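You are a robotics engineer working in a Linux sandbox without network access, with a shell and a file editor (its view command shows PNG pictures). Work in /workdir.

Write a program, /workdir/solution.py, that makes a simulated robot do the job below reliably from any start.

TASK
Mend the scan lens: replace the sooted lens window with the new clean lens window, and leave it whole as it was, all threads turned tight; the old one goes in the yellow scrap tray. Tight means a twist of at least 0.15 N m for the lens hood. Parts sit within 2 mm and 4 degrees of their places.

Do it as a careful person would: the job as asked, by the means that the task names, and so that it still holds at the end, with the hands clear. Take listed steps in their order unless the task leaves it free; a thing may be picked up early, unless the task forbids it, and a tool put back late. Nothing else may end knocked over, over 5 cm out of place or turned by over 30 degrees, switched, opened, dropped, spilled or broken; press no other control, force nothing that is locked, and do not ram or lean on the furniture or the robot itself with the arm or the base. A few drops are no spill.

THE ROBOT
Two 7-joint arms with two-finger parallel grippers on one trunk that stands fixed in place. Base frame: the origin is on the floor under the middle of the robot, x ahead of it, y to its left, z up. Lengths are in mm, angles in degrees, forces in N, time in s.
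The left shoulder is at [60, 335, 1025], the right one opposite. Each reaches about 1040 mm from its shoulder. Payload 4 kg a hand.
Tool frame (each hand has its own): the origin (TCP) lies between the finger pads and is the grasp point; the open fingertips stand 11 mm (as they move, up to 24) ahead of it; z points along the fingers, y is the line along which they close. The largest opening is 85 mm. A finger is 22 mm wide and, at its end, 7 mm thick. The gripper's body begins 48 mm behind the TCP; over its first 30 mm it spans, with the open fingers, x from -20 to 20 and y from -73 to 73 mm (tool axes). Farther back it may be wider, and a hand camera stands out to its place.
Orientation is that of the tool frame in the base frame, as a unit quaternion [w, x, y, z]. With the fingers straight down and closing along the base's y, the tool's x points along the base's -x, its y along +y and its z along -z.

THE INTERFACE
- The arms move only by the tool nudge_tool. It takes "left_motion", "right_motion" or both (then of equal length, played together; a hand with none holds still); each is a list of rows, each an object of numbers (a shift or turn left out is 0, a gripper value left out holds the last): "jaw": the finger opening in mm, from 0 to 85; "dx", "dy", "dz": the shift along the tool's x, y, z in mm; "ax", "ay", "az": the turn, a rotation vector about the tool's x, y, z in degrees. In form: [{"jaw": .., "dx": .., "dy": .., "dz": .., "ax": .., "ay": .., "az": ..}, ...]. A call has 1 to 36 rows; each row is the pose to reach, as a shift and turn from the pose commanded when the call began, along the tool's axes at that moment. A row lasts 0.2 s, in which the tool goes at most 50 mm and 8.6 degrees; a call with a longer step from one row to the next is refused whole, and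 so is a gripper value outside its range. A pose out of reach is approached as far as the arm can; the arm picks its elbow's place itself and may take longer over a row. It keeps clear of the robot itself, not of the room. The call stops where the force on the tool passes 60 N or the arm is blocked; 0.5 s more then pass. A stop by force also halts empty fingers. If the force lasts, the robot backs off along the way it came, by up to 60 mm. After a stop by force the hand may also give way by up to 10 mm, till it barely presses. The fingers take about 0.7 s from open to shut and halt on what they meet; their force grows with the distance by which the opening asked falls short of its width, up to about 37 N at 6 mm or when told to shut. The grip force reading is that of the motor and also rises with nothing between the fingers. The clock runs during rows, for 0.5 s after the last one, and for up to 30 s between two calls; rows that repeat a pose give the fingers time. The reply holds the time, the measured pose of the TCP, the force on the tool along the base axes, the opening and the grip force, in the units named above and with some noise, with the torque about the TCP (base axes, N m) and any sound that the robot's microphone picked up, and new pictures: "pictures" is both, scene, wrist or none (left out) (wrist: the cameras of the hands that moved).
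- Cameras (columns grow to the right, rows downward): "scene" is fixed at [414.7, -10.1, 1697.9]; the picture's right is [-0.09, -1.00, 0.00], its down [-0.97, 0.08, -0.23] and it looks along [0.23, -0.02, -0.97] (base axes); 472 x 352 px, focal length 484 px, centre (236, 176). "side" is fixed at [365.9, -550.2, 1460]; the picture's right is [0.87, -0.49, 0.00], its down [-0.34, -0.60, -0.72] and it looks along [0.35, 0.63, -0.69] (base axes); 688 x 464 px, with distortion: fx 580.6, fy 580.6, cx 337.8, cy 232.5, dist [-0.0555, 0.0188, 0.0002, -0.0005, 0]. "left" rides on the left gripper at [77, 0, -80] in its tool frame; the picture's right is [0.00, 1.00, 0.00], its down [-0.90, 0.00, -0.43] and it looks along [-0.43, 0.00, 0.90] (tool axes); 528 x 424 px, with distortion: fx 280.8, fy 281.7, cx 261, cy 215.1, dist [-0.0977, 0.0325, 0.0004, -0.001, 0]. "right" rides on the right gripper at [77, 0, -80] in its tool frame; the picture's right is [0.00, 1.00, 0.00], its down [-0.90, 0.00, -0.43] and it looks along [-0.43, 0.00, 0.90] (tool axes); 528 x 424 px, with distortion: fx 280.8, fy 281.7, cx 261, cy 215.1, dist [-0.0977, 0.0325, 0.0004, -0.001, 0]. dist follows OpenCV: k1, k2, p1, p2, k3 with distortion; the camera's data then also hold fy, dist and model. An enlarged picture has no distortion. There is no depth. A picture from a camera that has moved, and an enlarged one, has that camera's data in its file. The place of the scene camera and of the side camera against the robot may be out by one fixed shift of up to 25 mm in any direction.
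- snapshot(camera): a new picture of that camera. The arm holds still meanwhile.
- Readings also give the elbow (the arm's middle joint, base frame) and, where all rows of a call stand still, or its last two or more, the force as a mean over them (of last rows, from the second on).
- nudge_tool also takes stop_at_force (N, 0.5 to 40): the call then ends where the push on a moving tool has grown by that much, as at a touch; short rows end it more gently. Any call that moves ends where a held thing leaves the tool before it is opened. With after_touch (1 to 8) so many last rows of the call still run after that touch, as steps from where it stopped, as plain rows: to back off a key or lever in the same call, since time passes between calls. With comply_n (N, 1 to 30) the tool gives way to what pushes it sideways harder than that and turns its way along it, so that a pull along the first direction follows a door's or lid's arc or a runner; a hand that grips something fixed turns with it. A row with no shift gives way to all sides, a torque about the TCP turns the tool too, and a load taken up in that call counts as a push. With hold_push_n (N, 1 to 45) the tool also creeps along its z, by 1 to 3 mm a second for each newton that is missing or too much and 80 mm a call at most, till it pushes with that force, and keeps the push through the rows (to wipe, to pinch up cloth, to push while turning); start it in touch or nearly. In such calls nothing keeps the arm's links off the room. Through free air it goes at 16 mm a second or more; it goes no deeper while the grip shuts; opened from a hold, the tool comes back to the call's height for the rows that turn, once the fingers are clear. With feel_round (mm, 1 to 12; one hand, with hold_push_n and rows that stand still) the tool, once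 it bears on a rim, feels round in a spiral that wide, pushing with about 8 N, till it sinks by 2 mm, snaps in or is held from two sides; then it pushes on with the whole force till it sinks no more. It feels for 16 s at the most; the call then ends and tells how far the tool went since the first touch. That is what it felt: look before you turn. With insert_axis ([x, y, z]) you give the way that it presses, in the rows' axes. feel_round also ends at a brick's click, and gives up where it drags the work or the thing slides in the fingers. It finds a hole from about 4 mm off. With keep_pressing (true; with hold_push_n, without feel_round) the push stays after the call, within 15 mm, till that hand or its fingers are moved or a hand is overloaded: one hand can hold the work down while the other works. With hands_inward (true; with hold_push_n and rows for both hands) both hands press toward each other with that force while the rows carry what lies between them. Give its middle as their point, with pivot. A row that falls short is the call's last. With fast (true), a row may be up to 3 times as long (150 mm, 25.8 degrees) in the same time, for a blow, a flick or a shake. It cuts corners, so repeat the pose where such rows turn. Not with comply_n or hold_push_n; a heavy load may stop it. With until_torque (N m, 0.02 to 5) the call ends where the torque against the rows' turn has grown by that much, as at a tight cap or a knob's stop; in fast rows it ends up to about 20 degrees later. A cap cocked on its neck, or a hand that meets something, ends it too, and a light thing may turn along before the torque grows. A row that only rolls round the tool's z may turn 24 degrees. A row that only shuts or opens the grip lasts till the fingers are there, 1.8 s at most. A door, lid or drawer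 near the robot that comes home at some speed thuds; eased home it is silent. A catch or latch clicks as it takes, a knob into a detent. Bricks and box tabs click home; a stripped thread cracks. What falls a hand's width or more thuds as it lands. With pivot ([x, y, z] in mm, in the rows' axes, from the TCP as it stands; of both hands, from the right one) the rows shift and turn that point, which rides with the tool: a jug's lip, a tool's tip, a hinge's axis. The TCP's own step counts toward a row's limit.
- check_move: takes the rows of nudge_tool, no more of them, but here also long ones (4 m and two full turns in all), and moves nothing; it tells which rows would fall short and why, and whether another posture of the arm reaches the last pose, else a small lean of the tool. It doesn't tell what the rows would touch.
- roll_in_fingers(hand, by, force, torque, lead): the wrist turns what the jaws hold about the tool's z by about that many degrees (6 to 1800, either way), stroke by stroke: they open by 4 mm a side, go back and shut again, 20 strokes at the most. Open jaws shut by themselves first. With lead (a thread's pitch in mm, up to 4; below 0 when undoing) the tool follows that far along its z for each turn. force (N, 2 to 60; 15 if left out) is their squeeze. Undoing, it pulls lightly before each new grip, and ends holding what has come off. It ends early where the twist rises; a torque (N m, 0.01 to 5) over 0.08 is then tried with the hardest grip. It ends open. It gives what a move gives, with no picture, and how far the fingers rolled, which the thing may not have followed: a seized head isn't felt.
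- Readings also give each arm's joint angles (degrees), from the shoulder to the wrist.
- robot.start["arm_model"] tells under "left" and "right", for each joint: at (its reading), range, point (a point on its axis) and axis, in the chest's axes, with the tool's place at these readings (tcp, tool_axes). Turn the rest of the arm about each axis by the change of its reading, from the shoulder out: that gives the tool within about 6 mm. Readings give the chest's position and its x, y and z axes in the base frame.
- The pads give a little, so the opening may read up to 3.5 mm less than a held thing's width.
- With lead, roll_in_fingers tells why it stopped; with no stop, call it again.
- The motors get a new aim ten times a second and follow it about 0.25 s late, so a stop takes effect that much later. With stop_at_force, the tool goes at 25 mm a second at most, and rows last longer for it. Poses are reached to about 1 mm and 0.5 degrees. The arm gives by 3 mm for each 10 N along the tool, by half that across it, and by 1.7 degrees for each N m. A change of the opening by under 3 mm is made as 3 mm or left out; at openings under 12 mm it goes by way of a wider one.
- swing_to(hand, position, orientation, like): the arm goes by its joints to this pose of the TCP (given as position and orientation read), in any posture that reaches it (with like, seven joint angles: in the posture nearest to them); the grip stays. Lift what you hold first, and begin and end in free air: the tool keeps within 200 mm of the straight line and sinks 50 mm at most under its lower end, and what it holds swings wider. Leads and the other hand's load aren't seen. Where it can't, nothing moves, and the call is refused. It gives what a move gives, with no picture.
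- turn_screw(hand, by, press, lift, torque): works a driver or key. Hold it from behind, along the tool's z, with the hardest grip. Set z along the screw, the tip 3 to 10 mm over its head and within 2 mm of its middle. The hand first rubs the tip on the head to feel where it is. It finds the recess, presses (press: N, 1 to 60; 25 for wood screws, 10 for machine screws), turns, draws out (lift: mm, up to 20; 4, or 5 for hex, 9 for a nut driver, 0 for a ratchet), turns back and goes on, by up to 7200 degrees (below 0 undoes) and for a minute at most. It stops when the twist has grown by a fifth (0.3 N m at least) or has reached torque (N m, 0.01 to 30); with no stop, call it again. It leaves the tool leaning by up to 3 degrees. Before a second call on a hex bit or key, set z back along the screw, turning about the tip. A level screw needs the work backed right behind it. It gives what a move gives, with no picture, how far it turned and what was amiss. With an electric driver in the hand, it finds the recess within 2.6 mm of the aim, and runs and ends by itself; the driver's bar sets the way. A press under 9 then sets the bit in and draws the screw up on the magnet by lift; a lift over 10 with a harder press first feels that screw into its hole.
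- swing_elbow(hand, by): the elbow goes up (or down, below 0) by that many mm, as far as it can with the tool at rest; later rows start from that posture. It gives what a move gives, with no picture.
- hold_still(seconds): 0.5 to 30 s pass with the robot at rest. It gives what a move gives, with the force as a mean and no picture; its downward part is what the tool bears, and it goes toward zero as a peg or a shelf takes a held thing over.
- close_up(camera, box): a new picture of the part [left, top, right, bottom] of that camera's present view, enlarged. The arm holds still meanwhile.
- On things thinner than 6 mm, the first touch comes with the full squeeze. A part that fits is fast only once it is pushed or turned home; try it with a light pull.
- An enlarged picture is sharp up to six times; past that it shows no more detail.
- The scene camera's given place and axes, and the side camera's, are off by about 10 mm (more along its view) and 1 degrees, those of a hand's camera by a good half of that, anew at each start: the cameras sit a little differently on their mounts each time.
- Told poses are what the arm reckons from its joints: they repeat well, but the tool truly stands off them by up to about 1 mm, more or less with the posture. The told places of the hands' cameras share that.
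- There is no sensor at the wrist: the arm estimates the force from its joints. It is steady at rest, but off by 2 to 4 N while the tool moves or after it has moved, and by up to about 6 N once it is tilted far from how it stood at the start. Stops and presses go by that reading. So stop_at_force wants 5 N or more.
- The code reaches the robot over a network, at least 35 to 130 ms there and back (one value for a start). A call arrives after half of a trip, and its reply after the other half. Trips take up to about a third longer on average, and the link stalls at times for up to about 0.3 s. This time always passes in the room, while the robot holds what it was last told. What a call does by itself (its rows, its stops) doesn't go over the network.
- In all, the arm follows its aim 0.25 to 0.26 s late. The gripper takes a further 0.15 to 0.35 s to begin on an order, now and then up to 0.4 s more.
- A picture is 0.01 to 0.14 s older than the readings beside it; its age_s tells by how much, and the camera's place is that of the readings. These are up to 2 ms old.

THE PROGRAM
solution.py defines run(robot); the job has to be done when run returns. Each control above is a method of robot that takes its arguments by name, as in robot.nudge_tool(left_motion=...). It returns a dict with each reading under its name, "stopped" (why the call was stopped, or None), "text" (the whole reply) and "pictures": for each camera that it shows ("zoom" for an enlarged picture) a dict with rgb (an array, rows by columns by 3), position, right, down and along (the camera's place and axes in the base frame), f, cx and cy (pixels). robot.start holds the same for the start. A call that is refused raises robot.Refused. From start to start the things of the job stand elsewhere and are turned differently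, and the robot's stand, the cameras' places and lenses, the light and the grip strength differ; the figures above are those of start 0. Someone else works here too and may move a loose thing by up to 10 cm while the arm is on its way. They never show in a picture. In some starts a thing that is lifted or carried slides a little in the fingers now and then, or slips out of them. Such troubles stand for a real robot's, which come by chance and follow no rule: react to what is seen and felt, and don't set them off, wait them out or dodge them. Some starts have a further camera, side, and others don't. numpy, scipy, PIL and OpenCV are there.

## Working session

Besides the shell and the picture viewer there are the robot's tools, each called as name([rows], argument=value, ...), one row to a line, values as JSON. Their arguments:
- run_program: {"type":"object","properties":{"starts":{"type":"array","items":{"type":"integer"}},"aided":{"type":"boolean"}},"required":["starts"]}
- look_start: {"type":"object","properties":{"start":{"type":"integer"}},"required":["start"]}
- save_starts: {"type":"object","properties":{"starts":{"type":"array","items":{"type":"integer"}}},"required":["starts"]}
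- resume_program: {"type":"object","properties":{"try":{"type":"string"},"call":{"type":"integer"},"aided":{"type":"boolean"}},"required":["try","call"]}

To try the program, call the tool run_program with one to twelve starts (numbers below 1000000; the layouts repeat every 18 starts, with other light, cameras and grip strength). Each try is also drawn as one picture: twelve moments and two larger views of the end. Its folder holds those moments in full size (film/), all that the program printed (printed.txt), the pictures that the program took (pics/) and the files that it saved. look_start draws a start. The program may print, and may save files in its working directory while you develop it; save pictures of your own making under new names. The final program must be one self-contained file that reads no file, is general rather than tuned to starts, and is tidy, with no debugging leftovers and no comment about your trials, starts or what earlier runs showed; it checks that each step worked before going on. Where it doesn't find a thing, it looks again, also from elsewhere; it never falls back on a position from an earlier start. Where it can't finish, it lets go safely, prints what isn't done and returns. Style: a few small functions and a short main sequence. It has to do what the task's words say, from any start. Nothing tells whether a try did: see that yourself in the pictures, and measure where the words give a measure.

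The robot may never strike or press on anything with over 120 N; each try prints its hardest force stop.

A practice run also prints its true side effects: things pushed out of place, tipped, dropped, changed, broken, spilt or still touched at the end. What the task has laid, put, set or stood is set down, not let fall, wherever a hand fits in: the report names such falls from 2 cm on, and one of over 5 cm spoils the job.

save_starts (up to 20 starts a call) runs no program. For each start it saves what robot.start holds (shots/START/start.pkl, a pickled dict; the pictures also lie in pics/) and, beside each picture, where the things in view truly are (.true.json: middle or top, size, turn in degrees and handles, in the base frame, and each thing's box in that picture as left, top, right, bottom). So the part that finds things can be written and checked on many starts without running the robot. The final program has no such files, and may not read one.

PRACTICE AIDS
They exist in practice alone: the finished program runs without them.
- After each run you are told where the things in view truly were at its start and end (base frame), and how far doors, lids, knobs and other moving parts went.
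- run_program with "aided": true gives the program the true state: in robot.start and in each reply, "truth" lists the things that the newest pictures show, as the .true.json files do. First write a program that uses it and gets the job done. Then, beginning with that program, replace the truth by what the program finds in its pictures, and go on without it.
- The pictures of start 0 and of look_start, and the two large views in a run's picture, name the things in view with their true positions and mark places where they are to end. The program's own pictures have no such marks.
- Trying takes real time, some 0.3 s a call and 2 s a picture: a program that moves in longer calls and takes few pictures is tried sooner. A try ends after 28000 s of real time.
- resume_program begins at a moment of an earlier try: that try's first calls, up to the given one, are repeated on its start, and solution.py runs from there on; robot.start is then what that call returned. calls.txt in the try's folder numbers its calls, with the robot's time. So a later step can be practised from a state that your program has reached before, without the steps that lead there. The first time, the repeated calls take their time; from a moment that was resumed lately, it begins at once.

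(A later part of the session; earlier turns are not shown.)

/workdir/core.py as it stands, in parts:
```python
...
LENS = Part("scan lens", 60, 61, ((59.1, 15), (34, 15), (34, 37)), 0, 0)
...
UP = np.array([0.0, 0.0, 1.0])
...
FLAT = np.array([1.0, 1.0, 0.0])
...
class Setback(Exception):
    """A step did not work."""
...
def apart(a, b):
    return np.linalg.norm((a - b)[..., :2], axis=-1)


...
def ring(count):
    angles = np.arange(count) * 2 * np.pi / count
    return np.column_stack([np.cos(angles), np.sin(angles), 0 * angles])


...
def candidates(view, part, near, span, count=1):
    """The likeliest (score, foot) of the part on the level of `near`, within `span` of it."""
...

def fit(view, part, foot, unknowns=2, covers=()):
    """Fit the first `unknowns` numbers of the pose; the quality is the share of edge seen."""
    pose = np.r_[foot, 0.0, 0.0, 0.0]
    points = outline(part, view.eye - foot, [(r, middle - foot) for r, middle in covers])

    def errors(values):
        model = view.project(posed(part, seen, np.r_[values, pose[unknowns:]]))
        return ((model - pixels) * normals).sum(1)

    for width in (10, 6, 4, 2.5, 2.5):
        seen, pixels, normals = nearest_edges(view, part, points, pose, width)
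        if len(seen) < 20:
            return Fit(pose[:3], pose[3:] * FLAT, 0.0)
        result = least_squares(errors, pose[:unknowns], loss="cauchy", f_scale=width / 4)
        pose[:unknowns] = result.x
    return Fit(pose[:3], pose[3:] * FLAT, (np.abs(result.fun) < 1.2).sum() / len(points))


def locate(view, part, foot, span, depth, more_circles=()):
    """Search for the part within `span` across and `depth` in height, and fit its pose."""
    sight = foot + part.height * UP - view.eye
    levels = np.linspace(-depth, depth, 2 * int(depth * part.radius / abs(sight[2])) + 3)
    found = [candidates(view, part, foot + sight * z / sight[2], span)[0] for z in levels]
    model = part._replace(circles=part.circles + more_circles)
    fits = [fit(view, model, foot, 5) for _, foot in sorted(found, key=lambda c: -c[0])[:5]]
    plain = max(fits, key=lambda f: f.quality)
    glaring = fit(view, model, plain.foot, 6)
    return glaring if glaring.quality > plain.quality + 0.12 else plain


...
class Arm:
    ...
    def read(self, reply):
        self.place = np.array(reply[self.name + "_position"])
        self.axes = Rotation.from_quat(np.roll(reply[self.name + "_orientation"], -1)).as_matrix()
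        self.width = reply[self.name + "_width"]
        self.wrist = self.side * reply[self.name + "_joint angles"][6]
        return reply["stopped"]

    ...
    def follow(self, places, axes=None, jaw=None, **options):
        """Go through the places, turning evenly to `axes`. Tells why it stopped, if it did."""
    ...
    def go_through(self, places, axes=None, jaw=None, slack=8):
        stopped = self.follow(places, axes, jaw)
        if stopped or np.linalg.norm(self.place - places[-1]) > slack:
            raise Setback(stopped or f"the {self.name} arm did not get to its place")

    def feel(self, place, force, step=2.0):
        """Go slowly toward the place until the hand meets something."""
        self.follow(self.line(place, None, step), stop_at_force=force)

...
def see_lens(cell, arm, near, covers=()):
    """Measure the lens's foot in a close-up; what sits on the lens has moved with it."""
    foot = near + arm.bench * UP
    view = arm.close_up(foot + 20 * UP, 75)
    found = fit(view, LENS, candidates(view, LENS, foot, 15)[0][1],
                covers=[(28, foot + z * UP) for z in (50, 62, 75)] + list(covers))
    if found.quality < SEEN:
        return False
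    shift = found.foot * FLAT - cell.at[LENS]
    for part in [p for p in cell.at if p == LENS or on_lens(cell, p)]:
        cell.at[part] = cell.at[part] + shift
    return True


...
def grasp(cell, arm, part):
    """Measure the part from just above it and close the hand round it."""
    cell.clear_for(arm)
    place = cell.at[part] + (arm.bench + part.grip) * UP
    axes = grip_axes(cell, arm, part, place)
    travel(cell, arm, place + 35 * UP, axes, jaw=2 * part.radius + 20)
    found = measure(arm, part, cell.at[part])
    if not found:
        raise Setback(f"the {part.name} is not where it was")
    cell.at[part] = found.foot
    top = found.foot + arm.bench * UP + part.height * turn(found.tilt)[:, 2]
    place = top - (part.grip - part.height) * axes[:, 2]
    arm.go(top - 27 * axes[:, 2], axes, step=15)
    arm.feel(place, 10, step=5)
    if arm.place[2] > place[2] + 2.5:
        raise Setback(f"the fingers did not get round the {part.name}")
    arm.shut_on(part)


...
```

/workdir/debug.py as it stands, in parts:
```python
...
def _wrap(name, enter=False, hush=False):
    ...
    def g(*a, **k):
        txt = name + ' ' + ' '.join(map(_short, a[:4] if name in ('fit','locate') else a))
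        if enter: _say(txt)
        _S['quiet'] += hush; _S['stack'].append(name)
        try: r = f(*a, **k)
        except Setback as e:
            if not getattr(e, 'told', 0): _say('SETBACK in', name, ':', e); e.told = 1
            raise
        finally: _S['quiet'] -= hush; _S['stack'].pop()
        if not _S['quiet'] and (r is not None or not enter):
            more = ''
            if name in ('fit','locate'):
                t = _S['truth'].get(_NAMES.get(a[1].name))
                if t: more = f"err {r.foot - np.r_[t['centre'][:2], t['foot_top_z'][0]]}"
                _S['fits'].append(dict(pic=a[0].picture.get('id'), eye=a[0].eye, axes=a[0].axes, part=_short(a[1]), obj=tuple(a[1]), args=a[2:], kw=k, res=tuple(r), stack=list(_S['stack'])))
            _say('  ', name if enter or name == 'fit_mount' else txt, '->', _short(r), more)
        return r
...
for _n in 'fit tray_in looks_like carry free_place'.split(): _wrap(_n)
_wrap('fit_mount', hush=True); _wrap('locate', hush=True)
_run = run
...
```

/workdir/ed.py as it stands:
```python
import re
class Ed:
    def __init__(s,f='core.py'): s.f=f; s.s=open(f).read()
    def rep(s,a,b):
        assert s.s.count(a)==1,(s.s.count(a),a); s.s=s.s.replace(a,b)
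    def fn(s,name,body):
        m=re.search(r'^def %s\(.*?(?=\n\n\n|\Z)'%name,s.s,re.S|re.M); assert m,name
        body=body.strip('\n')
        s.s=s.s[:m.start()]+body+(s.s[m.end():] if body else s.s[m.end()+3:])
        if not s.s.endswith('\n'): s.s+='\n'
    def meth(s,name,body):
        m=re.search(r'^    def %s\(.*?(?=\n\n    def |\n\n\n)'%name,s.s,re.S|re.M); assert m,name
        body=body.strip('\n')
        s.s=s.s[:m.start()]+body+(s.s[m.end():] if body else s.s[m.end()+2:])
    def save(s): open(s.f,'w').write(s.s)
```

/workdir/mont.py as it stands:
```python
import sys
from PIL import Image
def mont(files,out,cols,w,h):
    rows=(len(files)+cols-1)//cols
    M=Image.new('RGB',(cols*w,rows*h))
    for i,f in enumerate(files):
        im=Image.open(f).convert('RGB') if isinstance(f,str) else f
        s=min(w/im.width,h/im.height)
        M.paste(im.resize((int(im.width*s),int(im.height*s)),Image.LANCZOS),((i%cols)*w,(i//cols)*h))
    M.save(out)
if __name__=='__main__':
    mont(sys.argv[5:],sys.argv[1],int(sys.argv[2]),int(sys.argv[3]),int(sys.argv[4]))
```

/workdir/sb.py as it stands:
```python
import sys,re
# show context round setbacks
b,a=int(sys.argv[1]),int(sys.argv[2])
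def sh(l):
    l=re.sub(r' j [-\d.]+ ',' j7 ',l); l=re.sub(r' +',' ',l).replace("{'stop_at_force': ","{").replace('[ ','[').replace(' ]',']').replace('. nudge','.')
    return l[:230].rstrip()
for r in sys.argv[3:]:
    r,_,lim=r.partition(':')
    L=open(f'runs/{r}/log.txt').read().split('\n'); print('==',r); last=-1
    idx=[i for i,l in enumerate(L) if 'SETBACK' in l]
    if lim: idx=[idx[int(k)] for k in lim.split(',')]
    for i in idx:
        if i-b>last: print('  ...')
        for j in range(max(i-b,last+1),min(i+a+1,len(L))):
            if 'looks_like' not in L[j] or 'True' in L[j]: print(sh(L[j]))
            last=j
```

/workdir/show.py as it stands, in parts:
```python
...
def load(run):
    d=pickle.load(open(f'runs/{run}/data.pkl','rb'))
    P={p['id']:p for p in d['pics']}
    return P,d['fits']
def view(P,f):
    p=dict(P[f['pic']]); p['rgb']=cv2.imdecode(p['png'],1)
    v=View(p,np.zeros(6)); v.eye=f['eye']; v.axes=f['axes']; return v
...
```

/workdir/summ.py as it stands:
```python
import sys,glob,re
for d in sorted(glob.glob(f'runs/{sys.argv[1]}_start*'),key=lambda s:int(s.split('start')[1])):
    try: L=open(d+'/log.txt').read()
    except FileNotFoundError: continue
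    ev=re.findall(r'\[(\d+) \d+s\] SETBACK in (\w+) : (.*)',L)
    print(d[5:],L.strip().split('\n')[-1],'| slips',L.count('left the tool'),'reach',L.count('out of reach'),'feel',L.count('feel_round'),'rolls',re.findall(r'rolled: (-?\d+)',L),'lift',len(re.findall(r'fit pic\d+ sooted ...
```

```bash
cd /workdir && python3 summ.py 021; python3 sb.py 5 0 021_start34:0,1,2 021_start73 021_start80
```

```text
021_start20 [212 503s] END real 557 | slips 0 reach 0 feel 0 rolls ['-1020', '-310', '770', '346'] lift 0 []
021_start28 [209 493s] END real 530 | slips 0 reach 0 feel 1 rolls ['-820', '-297', '760', '361'] lift 0 []
021_start32 [266 559s] END real 609 | slips 2 reach 0 feel 1 rolls ['-780', '-420', '1030', '97'] lift 0 ['118:carry:ped in row 3 (right hand): the held thing left the tool; the commanded pose is now the measured one']
021_start34 [599 801s] END real 814 | slips 0 reach 0 feel 0 rolls ['-820', '-290', '-2'] lift 0 ['194:insert:scan lens is not where it was', '256:check_seat:lens hood does not sit in its place', '315:insert:scan lens is not where it was', '369:insert:scan lens is not where it was', '425:insert:scan lens is not where it was', '477:insert:scan lens is not where it was', '533:insert:scan lens is not where it was', '591:insert:scan lens is not where it was']
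021_start67 [257 540s] END real 610 | slips 0 reach 0 feel 1 rolls ['-770', '-410', '1030', '97'] lift 0 ['139:insert:clean window sits askew or too deep in the fingers']
021_start69 [352 668s] END real 697 | slips 2 reach 0 feel 0 rolls ['-770', '-411', '1030', '97'] lift 0 ['81:carry:ped in row 8 (right hand): the held thing left the tool; the commanded pose is now the measured one', '215:insert:lens hood sits askew or too deep in the fingers', '264:grasp:lens hood is not where it was']
021_start71 [216 513s] END real 564 | slips 0 reach 0 feel 0 rolls ['-780', '-411', '1030', '106'] lift 0 []
021_start72 [218 507s] END real 551 | slips 0 reach 0 feel 0 rolls ['-830', '-480', '760', '362'] lift 0 []
021_start73 [370 937s] END real 975 | slips 0 reach 0 feel 0 rolls ['-770', '-401', '1020', '119', '-1', '-581', '-581', '1020', '119'] lift 0 ['157:insert:scan lens is not where it was', '193:insert:scan lens is not where it was', '277:check_seat:lens hood does not sit in its place']
021_start76 [257 574s] END real 598 | slips 0 reach 0 feel 0 rolls ['-840', '-311', '770', '346'] lift 0 ['171:insert:window collar sits askew or too deep in the fingers']
021_start77 [255 563s] END real 600 | slips 2 reach 0 feel 0 rolls ['-770', '-411', '1030', '97'] lift 0 ['174:carry:ped in row 4 (left hand): the held thing left the tool; the commanded pose is now the measured one']
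021_start80 [283 584s] END real 620 | slips 0 reach 0 feel 0 rolls ['-770', '-411', '1030', '106'] lift 0 ['114:grasp:fingers did not get round the sooted window', '200:grasp:fingers did not get round the window collar']
== 021_start34
  ...
[190 364s] . l [738.1, 113.7, 849.9] z [0.1 0.1] w 54.0 F [-1.8, 1.7, 0.8] j7 125.0
[190 364s] TRUE lens hood [738.0, 114.0, 836.0] tilt 0 yaw -21.0
[192 365s] locate pic192 lens hood [-0. -0. -27.] 10 -> ([0.52 0.15 -27.69] [0.13 -0.51 0.] 0.86) err [-737.48 -113.85 -850.69]
[192 365s] carry left [737.8 113.51 0.] -> ([0.44 0.27 -27.69] 0.53)
[194 367s] fit pic194 scan lens [737.05 112.01 739.37] -> ([736.73 112.55 739.37] [0. 0. 0.] 0.39) err [-1.27 -1.45 -0.63]
[194 367s] SETBACK in insert : the scan lens is not where it was
  ...
[252 429s] ease_in -> True
[253 430s] . l [737.1, 113.3, 821.1] z [0.1 0.1] w 68.0 F [-1.3, 0.1, 1.5] j7 123.9
[254 431s] . l [737.0, 113.4, 856.6] z [0.1 0.] w 68.0 F [-1.9, 0.5, 1.5] j7 125.2
[254 431s] check_seat left lens hood 56
[256 432s] fit pic256 scan lens [737.07 111.99 739.37] -> ([736.75 112.56 739.37] [0. 0. 0.] 0.46) err [-1.25 -1.44 -0.63]
[256 432s] SETBACK in check_seat : the lens hood does not sit in its place
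  ...
[311 496s] . l [738.8, 114.3, 850.2] z [-0.1 -0.1] w 54.0 F [-0.8, 1.5, 1.4] j7 124.8
[311 496s] TRUE lens hood [739.0, 114.0, 837.0] tilt 0 yaw -20.0
[313 497s] locate pic313 lens hood [-0. -0. -27.] 10 -> ([0.41 -0.07 -26.44] [0.02 -0.71 0.] 0.84) err [-737.59 -114.07 -850.44]
[313 497s] carry left [738.12 114.66 0.] -> ([0.34 0.22 -26.44] 0.71)
[315 499s] fit pic315 scan lens [736.62 112.41 739.37] -> ([736.91 112.52 739.37] [0. 0. 0.] 0.44) err [-1.09 -0.48 -0.63]
[315 499s] SETBACK in insert : the scan lens is not where it was
== 021_start73
  ...
[153 360s] . r [659.1, -27.9, 846.9] z [-0.2 0.] w 43.5 F [-0.1, 2.4, -0.7] j7 120.0
[153 360s] TRUE window collar [660.0, -29.0, 830.0] tilt 0 yaw -122.0
[155 361s] locate pic155 window collar [-0. -0. -25.5] 10 -> ([0.5 0.08 -24.88] [0.05 -0.18 0.] 0.91) err [-659.5 29.08 -848.88]
[155 361s] carry right [659.57 -28.34 0.] -> ([0.46 -0.2 -24.88] 0.19)
[157 363s] fit pic157 scan lens [658.07 -27.59 738.63] -> ([658.32 -27.82 738.63] [0. 0. 0.] 0.47) err [-1.68 1.18 -1.37]
[157 363s] SETBACK in insert : the scan lens is not where it was
  ...
[189 408s] . r [660.3, -29.5, 846.7] z [-0.2 0.3] w 43.5 F [-1.7, 1.6, 0.6] j7 119.9
[189 408s] TRUE window collar [661.0, -30.0, 831.0] tilt 0 yaw -122.0
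[191 410s] locate pic191 window collar [-0. -0. -25.5] 10 -> ([0.13 -0.09 -23.51] [-0.28 0.08 0.] 0.90) err [-660.87 30.91 -847.51]
[191 410s] carry right [660.03 -29.98 0.] -> ([0.12 -0.05 -23.51] 0.29)
[193 411s] fit pic193 scan lens [658.53 -27.73 738.63] -> ([658.54 -27.85 738.63] [0. 0. 0.] 0.51) err [-1.46 1.15 -1.37]
[193 411s] SETBACK in insert : the scan lens is not where it was
  ...
[273 599s] . r [659.2, -28.8, 816.8] z [0. 0.] w 68.0 F [0.0, 1.6, 0.1] j7 119.2
[274 600s] . r [659.0, -28.5, 816.9] z [0. 0.] w 68.0 F [-0.2, 1.7, 0.1] j7 119.1
[275 601s] . r [658.8, -28.5, 852.1] z [0. 0.] w 68.0 F [0.0, 1.2, 0.8] j7 119.8
[275 601s] check_seat right lens hood 53
[277 602s] fit pic277 scan lens [657.97 -28.51 738.63] -> ([658.03 -27.87 738.63] [0. 0. 0.] 0.51) err [-1.97 1.13 -1.37]
[277 602s] SETBACK in check_seat : the lens hood does not sit in its place
== 021_start80
  ...
[109 294s] . r [429.3, -380.1, 1059.5] z [0.4 0.2] w 58.4 F [-0.2, -0.3, -0.7] j7 148.9
[110 298s] . l [634.1, -58.4, 868.9] z [0.3 -0.2] w 56.4 F [0.9, -0.6, -1.8] j7 114.6
[112 299s] locate pic112 sooted window [633.28 -57.97 794.67] 18 -> ([635.93 -57.98 795.02] [0.02 0.32 0.] 0.98) err [0.93 1.02 -0.98]
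[113 301s] . l [637.0, -58.4, 838.8] z [0.3 -0.2] w 56.4 F [1.8, -0.5, -2.0] j7 113.8
[114 303s] . l {10} [636.8, -58.9, 828.1] z [0.3 -0.2] w 56.4 F [2.2, -0.6, -1.4] j7 113.3
[114 303s] SETBACK in grasp : the fingers did not get round the sooted window
  ...
[196 397s] . r [553.0, -150.1, 820.0] z [-0. -0.3] w 64.3 F [0.7, -0.2, -1.0] j7 71.1
[198 398s] locate pic198 window collar [553.28 -149.97 738.93] 18 -> ([554.44 -148.76 738.16] [0.16 0.21 0.] 1.00) err [0.44 -0.76 -1.84]
[199 400s] . r [554.7, -148.1, 778.3] z [0. -0.3] w 64.3 F [-0.4, 0.2, -1.5] j7 70.1
[199 400s] TRUE window collar [578.0, -166.0, 747.0] tilt 0 yaw -119.0
[200 401s] . r {10} [557.7, -148.2, 768.8] z [0.8 -0.2] w 65.2 F [1.0, -1.0, 7.0] j7 69.4
[200 401s] SETBACK in grasp : the fingers did not get round the window collar
```

```bash
cd /workdir && python3 show.py 3 021_start34 194 256 315 021_start73 157 193 277; grep -n "fit pic.* scan lens " runs/021_start34/log.txt | cut -c1-170 | head -30; grep -n "fit pic.* scan lens " runs/021_start73/log.txt | cut -c1-170; sed -n '/^\[113 /,/^\[116 /p' runs/021_start80/log.txt | cut -c1-400
```

```text
217:[152 320s]    fit pic152 scan lens [737.15 113.11 739.37] -> ([737.98 113.58 739.37] [0. 0. 0.] 0.74) err [-0.02 -0.42 -0.63]
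226:[158 328s]    fit pic158 scan lens [737.23 112.83 739.37] -> ([737.71 113.32 739.37] [0. 0. 0.] 0.77) err [-0.29 -0.68 -0.63]
245:[173 344s]    fit pic173 scan lens [736.96 112.57 739.37] -> ([737.47 113.21 739.37] [0. 0. 0.] 0.75) err [-0.53 -0.79 -0.63]
254:[179 351s]    fit pic179 scan lens [736.72 113.21 739.37] -> ([737.8  113.51 739.37] [0. 0. 0.] 0.75) err [-0.2  -0.49 -0.63]
274:[194 367s]    fit pic194 scan lens [737.05 112.01 739.37] -> ([736.73 112.55 739.37] [0. 0. 0.] 0.39) err [-1.27 -1.45 -0.63]
293:[207 388s]    fit pic207 scan lens [738.55 114.26 739.37] -> ([738.33 114.33 739.37] [0. 0. 0.] 0.90) err [ 0.33  0.33 -0.63]
347:[250 425s]    fit pic250 scan lens [736.83 112.83 739.37] -> ([737.82 113.49 739.37] [0. 0. 0.] 0.77) err [-0.18 -0.51 -0.63]
357:[256 432s]    fit pic256 scan lens [737.07 111.99 739.37] -> ([736.75 112.56 739.37] [0. 0. 0.] 0.46) err [-1.25 -1.44 -0.63]
365:[263 443s]    fit pic263 scan lens [737.82 114.24 739.37] -> ([738.12 114.66 739.37] [0. 0. 0.] 0.87) err [ 0.12  0.66 -0.63]
426:[315 499s]    fit pic315 scan lens [736.62 112.41 739.37] -> ([736.91 112.52 739.37] [0. 0. 0.] 0.44) err [-1.09 -0.48 -0.63]
445:[328 520s]    fit pic328 scan lens [738.12 113.91 739.37] -> ([737.9  114.42 739.37] [0. 0. 0.] 0.93) err [-0.1   1.42 -0.63]
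497:[369 556s]    fit pic369 scan lens [736.4  112.92 739.37] -> ([736.48 112.75 739.37] [0. 0. 0.] 0.46) err [-1.52 -0.25 -0.63]
516:[382 578s]    fit pic382 scan lens [737.9  114.42 739.37] -> ([738.03 114.55 739.37] [0. 0. 0.] 0.87) err [ 0.03  1.55 -0.63]
569:[425 615s]    fit pic425 scan lens [736.53 112.3  739.37] -> ([736.84 112.34 739.37] [0. 0. 0.] 0.44) err [-1.16 -0.66 -0.63]
588:[438 636s]    fit pic438 scan lens [738.03 114.55 739.37] -> ([738.2  114.77 739.37] [0. 0. 0.] 0.90) err [ 0.2   1.77 -0.63]
638:[477 669s]    fit pic477 scan lens [736.7  112.52 739.37] -> ([736.62 112.53 739.37] [0. 0. 0.] 0.44) err [-1.38 -0.47 -0.63]
657:[490 691s]    fit pic490 scan lens [738.2  114.77 739.37] -> ([738.02 114.69 739.37] [0. 0. 0.] 0.89) err [ 0.02  1.69 -0.63]
711:[533 728s]    fit pic533 scan lens [736.52 112.44 739.37] -> ([736.87 112.48 739.37] [0. 0. 0.] 0.42) err [-1.13 -0.52 -0.63]
730:[546 749s]    fit pic546 scan lens [738.02 114.69 739.37] -> ([738.13 114.73 739.37] [0. 0. 0.] 0.89) err [ 0.13  1.73 -0.63]
785:[591 786s]    fit pic591 scan lens [736.63 112.48 739.37] -> ([737.08 112.3  739.37] [0. 0. 0.] 0.43) err [-0.92 -0.7  -0.63]
196:[136 339s]    fit pic136 scan lens [658.77 -27.94 738.63] -> ([659.49 -28.42 738.63] [0. 0. 0.] 0.79) err [-0.51  0.58 -1.37]
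205:[142 347s]    fit pic142 scan lens [659.49 -28.42 738.63] -> ([659.57 -28.34 738.63] [0. 0. 0.] 0.85) err [-0.43  0.66 -1.37]
224:[157 363s]    fit pic157 scan lens [658.07 -27.59 738.63] -> ([658.32 -27.82 738.63] [0. 0. 0.] 0.47) err [-1.68  1.18 -1.37]
243:[170 386s]    fit pic170 scan lens [659.57 -30.34 739.11] -> ([660.03 -29.98 739.11] [0. 0. 0.] 0.88) err [ 0.03 -0.98 -0.89]
286:[193 411s]    fit pic193 scan lens [658.53 -27.73 738.63] -> ([658.54 -27.85 738.63] [0. 0. 0.] 0.51) err [-1.46  1.15 -1.37]
305:[206 435s]    fit pic206 scan lens [659.53 -30.73 739.11] -> ([659.96 -30.19 739.11] [0. 0. 0.] 0.88) err [-0.04 -1.19 -0.89]
347:[227 458s]    fit pic227 scan lens [658.46 -27.94 738.63] -> ([659.51 -28.31 738.63] [0. 0. 0.] 0.80) err [-0.49  0.69 -1.37]
357:[233 466s]    fit pic233 scan lens [658.76 -28.31 738.63] -> ([659.79 -28.51 738.63] [0. 0. 0.] 0.82) err [-0.21  0.49 -1.37]
377:[248 482s]    fit pic248 scan lens [659.04 -27.76 738.63] -> ([659.67 -28.36 738.63] [0. 0. 0.] 0.82) err [-0.33  0.64 -1.37]
386:[254 490s]    fit pic254 scan lens [658.92 -27.61 738.63] -> ([659.47 -28.51 738.63] [0. 0. 0.] 0.82) err [-0.53  0.49 -1.37]
409:[277 602s]    fit pic277 scan lens [657.97 -28.51 738.63] -> ([658.03 -27.87 738.63] [0. 0. 0.] 0.51) err [-1.97  1.13 -1.37]
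417:[284 613s]    fit pic284 scan lens [658.97 -30.51 739.11] -> ([659.38 -30.57 739.11] [0. 0. 0.] 0.84) err [-0.62 -1.57 -0.89]
487:[337 812s]    fit pic337 scan lens [657.88 -28.32 738.63] -> ([658.56 -29.06 738.63] [0. 0. 0.] 0.83) err [-0.44  0.94 -1.37]
496:[343 819s]    fit pic343 scan lens [657.81 -29.06 738.63] -> ([658.61 -29.17 738.63] [0. 0. 0.] 0.84) err [-0.39  0.83 -1.37]
519:[366 931s]    fit pic366 scan lens [657.86 -28.42 738.63] -> ([658.11 -29.39 738.63] [0. 0. 0.] 0.87) err [-0.89  0.61 -1.37]
[113 301s]     . nudge l  [637.0, -58.4, 838.8] z [ 0.3 -0.2] w 56.4 F [1.8, -0.5, -2.0] j 32.2 113.8
[114 303s]     . nudge l {'stop_at_force': 10} [636.8, -58.9, 828.1] z [ 0.3 -0.2] w 56.4 F [2.2, -0.6, -1.4] j 33.1 113.3
[114 303s] SETBACK in grasp : the fingers did not get round the sooted window
[114 303s] free_hands 
[115 304s]     . nudge l  [636.1, -58.8, 827.6] z [ 0.3 -0.2] w 70.4 F [1.9, -1.0, -1.7] j 33.6 113.1
[116 305s]     . nudge l  [635.8, -58.9, 860.6] z [ 0.3 -0.3] w 70.4 F [1.5, -0.7, -0.9] j 30.4 114.4
```

View /tmp/m.png

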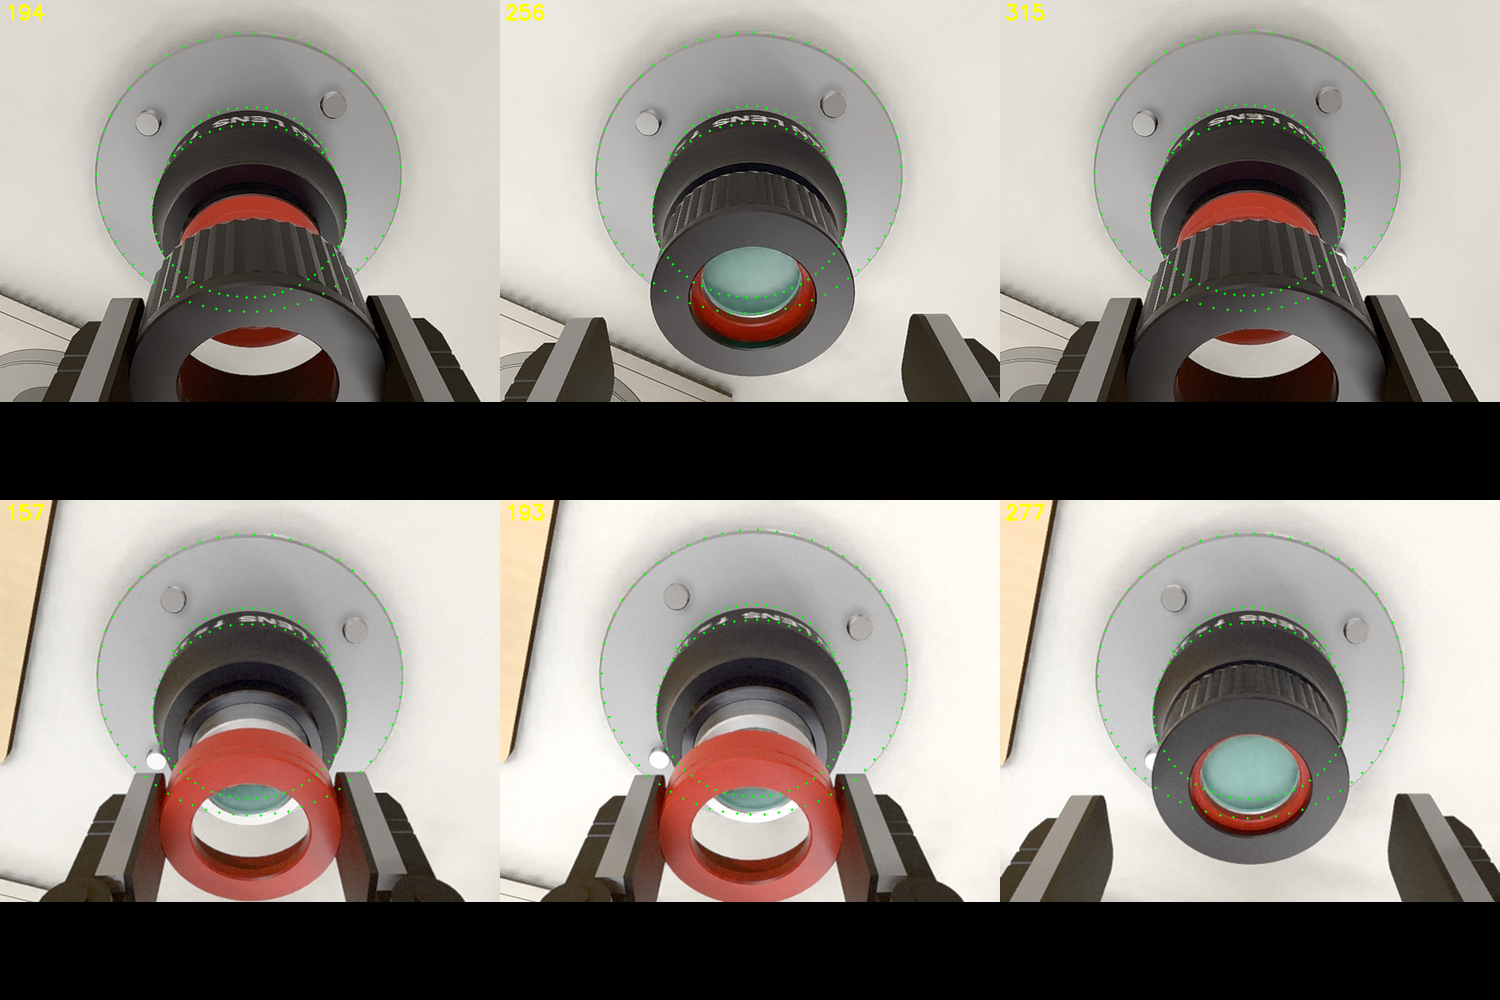

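```bash
cd /workdir && cat t12.py; cat > t14.py <<'E'
import sys,glob
from show import *
rows=[]
for d in sorted(glob.glob(f'runs/{sys.argv[1]}_start*')):
    try: P,F=load(d[5:])
    except Exception as e: continue
    for f in F:
        if f['part']!='scan lens' or 'covers' not in f['kw']: continue
        v=view(P,f); tr=[t for t in (P[f['pic']]['truth'] or []) if t['name']=='scan lens']
        foot=f['args'][0]; cov=f['kw']['covers']
        a=fit(v,LENS,foot,covers=cov)
        out=(foot-v.eye)*FLAT; out/=np.linalg.norm(out)
        fs=[fit(v,LENS,foot+s*out,covers=cov) for s in (-1.5,0,1.5,3)]
        b=max(fs,key=lambda r:r.quality)
        fs3=[fit(v,LENS,foot+s*out,3,covers=cov) for s in (0,1.5,3)]
        c=max(fs3,key=lambda r:r.quality)
        t=np.r_[tr[0]['centre'][:2],740] if tr else foot*np.nan
        rows.append((a.quality,b.quality,c.quality,apart(a.foot,t),apart(b.foot,t),apart(c.foot,t),c.foot[2]-foot[2],(b.foot-t)@out,(c.foot-t)@out))
        if a.quality<0.72 or b.quality<0.72: print(d[5:],f['pic'],f['stack'][-1],np.round([r.quality for r in fs],2),np.round(rows[-1],2),flush=True)
R=np.array(rows); print(len(R)); 
for p in (0,2,10,50,90,100): print(p,np.nanpercentile(R,p,axis=0))
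E
time python3 t14.py 021
```

```text
from show import *
import core_017 as old
import glob, time, collections, sys
from multiprocessing import Pool
NAMES = {'scan lens+':'scan lens','lens hood':'lens hood','window collar':'window collar','sooted window':'sooted lens window','clean window':'clean lens window'}
def job(r):
    cv2.setNumThreads(1)
    P,F=load(r); last={f['pic']:f for f in F}; out=[]; n=collections.Counter()
    for f in last.values():
        st=f['stack'][-1]
        if f['part'] not in NAMES or st=='lift_collar': continue
        n[st,f['part']]+=1
        if n[st,f['part']]>10 or (f['part']=='scan lens+' and n[st,f['part']]%5 not in(0,4)): continue
        part=PARTS[f['part']]; v=view(P,f); p=P[f['pic']]
        t=[t for t in p['truth'] if t['name']==NAMES[f['part']]]
        if st=='carry': true=-part.grip*UP
        else: true=np.r_[t[0]['centre'][:2],t[0]['foot_top_z'][0]] if t else np.zeros(3)
        false=np.linalg.norm(true-f['args'][0])>25
        t0=time.time(); a=locate(v,part,*f['args'])
        out.append((r,f['pic'],'FALSE' if false else st if st in('carry','find_part') else 'near',part.name,true[2]>780,[np.r_[x[0]-(f['args'][0] if false else true),np.linalg.norm(x[1]),x[2]] for x in (f['res'],a)],time.time()-t0))
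    return out
if __name__=='__main__':
    with Pool(2) as pool: R=sum(pool.map(job,[r.split('/')[1] for r in sorted(glob.glob(f'runs/{sys.argv[1]}*/data.pkl'))]),[])
    G=collections.defaultdict(list)
    for x in R: G[x[2],x[3][-6:],bool(x[4])].append(x)
    for k,g in sorted(G.items()):
        w=min(g,key=lambda x:x[5][1][4]); print(k,len(g),'worst',w[0],w[1])
        if k[0]=='FALSE': print('    ',[(x[0][9:],x[1],x[5][1][2:].round(2).tolist()) for x in g if x[5][1][4]>0.62]); continue
        for j in range(2):
            E=np.array([x[5][j] for x in g]); print('    ',j,'mean',E.mean(0),'sd',E.std(0)[:3],'max',abs(E).max(0)[:4],'qmin %.2f'%E[:,4].min())
    print(np.mean([x[6] for x in R]))
021_start34 194 insert [0.41 0.39 0.75 0.75] [ 0.39  0.75  0.83  1.93  0.81  0.96  1.23 -0.62 -0.84]
021_start34 256 check_seat [0.47 0.46 0.8  0.8 ] [ 0.46  0.8   0.86  1.9   0.84  0.95  1.39 -0.56 -0.78]
021_start34 315 insert [0.44 0.44 0.78 0.78] [ 0.44  0.78  0.85  1.19  0.39  0.48  1.34  0.05 -0.16]
021_start34 369 insert [0.46 0.46 0.8  0.8 ] [ 0.46  0.8   0.85  1.54  0.6   0.75  1.4  -0.1  -0.33]
021_start34 425 insert [0.45 0.44 0.78 0.78] [ 0.44  0.78  0.85  1.34  0.21  0.4   1.35 -0.09 -0.31]
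021_start34 477 insert [0.44 0.44 0.8  0.8 ] [ 0.44  0.8   0.85  1.45  0.38  0.58  1.36 -0.14 -0.37]
021_start34 533 insert [0.44 0.42 0.8  0.8 ] [ 0.42  0.8   0.88  1.24  0.31  0.42  1.38  0.04 -0.18]
021_start34 591 insert [0.43 0.43 0.8  0.8 ] [ 0.43  0.8   0.87  1.16  0.17  0.32  1.36  0.04 -0.19]
021_start73 157 insert [0.48 0.47 0.77 0.77] [ 0.47  0.77  0.77  2.05  0.9   1.16  1.52 -0.8  -1.02]
021_start73 193 insert [0.53 0.5  0.82 0.81] [ 0.5   0.82  0.78  1.86  0.68  0.95  1.69 -0.59 -0.83]
021_start73 277 check_seat [0.52 0.51 0.79 0.79] [ 0.51  0.79  0.8   2.27  1.08  1.36  1.78 -1.08 -1.34]
114
0 [ 0.39  0.74  0.74  0.07  0.07  0.05 -0.57 -1.93 -1.96]
2 [ 0.43  0.75  0.76  0.28  0.22  0.28 -0.35 -1.29 -1.37]
10 [ 0.75  0.78  0.8   0.46  0.39  0.43 -0.1  -0.95 -1.12]
50 [ 0.87  0.88  0.87  1.1   0.97  1.05  0.56 -0.09 -0.3 ]
90 [0.91 0.91 0.92 1.69 1.48 1.45 1.85 1.27 1.19]
100 [0.97 0.97 0.96 2.58 2.58 2.42 2.22 1.52 1.39]
real	0m13.589s
user	0m13.682s
sys	0m0.092s
```

```bash
cd /workdir && cp core.py core_021.py && python3 - <<'E'
from ed import Ed
e=Ed('core.py')
e.rep('''    found = fit(view, LENS, candidates(view, LENS, foot, 15)[0][1],
                covers=[(28, foot + z * UP) for z in (50, 62, 75)] + list(covers))
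''','''    _, foot = candidates(view, LENS, foot, 15)[0]
    covers = [(28, foot + z * UP) for z in (50, 62, 75)] + list(covers)
    found = best_fit(view, LENS, foot + 2 * ring(5), 3, covers)
''')
e.rep('def fit(view, part, foot, unknowns=2, covers=()):','def fit(view, part, foot, unknowns, covers=()):')
e.rep('''def locate(view, part,''','''def best_fit(view, part, feet, unknowns, covers=()):
    return max((fit(view, part, foot, unknowns, covers) for foot in feet), key=lambda f: f.quality)


def locate(view, part,''')
e.rep('''    fits = [fit(view, model, foot, 5) for _, foot in sorted(found, key=lambda c: -c[0])[:5]]
    plain = max(fits, key=lambda f: f.quality)
''','''    plain = best_fit(view, model, [foot for _, foot in sorted(found, key=lambda c: -c[0])[:5]], 5)
''')
e.rep('''            raise Setback(stopped or f"the {self.name} arm did not get to its place")''',
'''            raise Setback((stopped or f"the {self.name} arm fell short").split(";")[0])''')
e.rep('''        """Go slowly toward the place until the hand meets something."""
        self.follow(''','''        """Go slowly toward the place. Tells if the hand met something on the way."""
        return self.follow(''')
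e.rep('''    arm.feel(place, 10, step=5)
    if arm.place[2] > place[2] + 2.5:''','''    if arm.feel(place, 10, step=5) and arm.place[2] > place[2] + 2.5:''')
e.save()
E
cat > t14.py <<'E'
import sys,glob
from show import *
rows=[]
for d in sorted(glob.glob(f'runs/{sys.argv[1]}_start*')):
    try: P,F=load(d[5:])
    except Exception as e: continue
    seen=set()
    for f in F:
        if f['part']!='scan lens' or f['pic'] in seen: continue
        seen.add(f['pic'])
        cov=f['kw'].get('covers') or f['args'][2]
        v=view(P,f); tr=[t for t in (P[f['pic']]['truth'] or []) if t['name']=='scan lens']
        foot=f['args'][0]
        if foot.ndim>1: foot=foot.mean(0)
        c=best_fit(v,LENS,foot+2*ring(5),3,cov)
        t=np.r_[tr[0]['centre'][:2],740] if tr else foot*np.nan
        rows.append((f['res'][2],c.quality,apart(f['res'][0],t),apart(c.foot,t),c.foot[2]-foot[2]))
        if c.quality<0.74 or rows[-1][3]>2.2: print(d[5:],f['pic'],f['stack'][-1],np.round(rows[-1],2),flush=True)
R=np.array(rows); print(len(R)); 
for p in (0,2,10,50,90,100): print(p,np.nanpercentile(R,p,axis=0))
E
time python3 t14.py '0[12][157]'
```

```text
015_start17 74 find_lens_again [0.8  0.87 2.81 2.4  1.45]
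017_start46 144 find_lens_again [0.94 0.92 2.78 2.65 0.53]
021_start67 152 find_lens_again [0.77 0.86 2.58 2.42 1.5 ]
287
0 [ 0.39  0.75  0.01  0.05 -0.61]
2 [ 0.45  0.77  0.17  0.24 -0.33]
10 [ 0.81  0.81  0.34  0.37 -0.  ]
50 [0.89 0.89 0.77 0.84 0.41]
90 [0.93 0.93 1.48 1.39 1.93]
100 [0.99 0.98 2.81 2.65 2.41]
real	0m26.128s
user	0m26.058s
sys	0m0.224s
```

```bash
cd /workdir && sed -i "s/_wrap('fit_mount', hush=True); _wrap('locate', hush=True)/_wrap('fit_mount', hush=True); _wrap('locate', hush=True); _wrap('best_fit', hush=True)/; s/name in ('fit','locate')/name in ('fit','locate','best_fit')/g" debug.py && cat core.py debug.py > solution.py && python3 -c "import ast;ast.parse(open('solution.py').read())"
```

```text
(no output)
```

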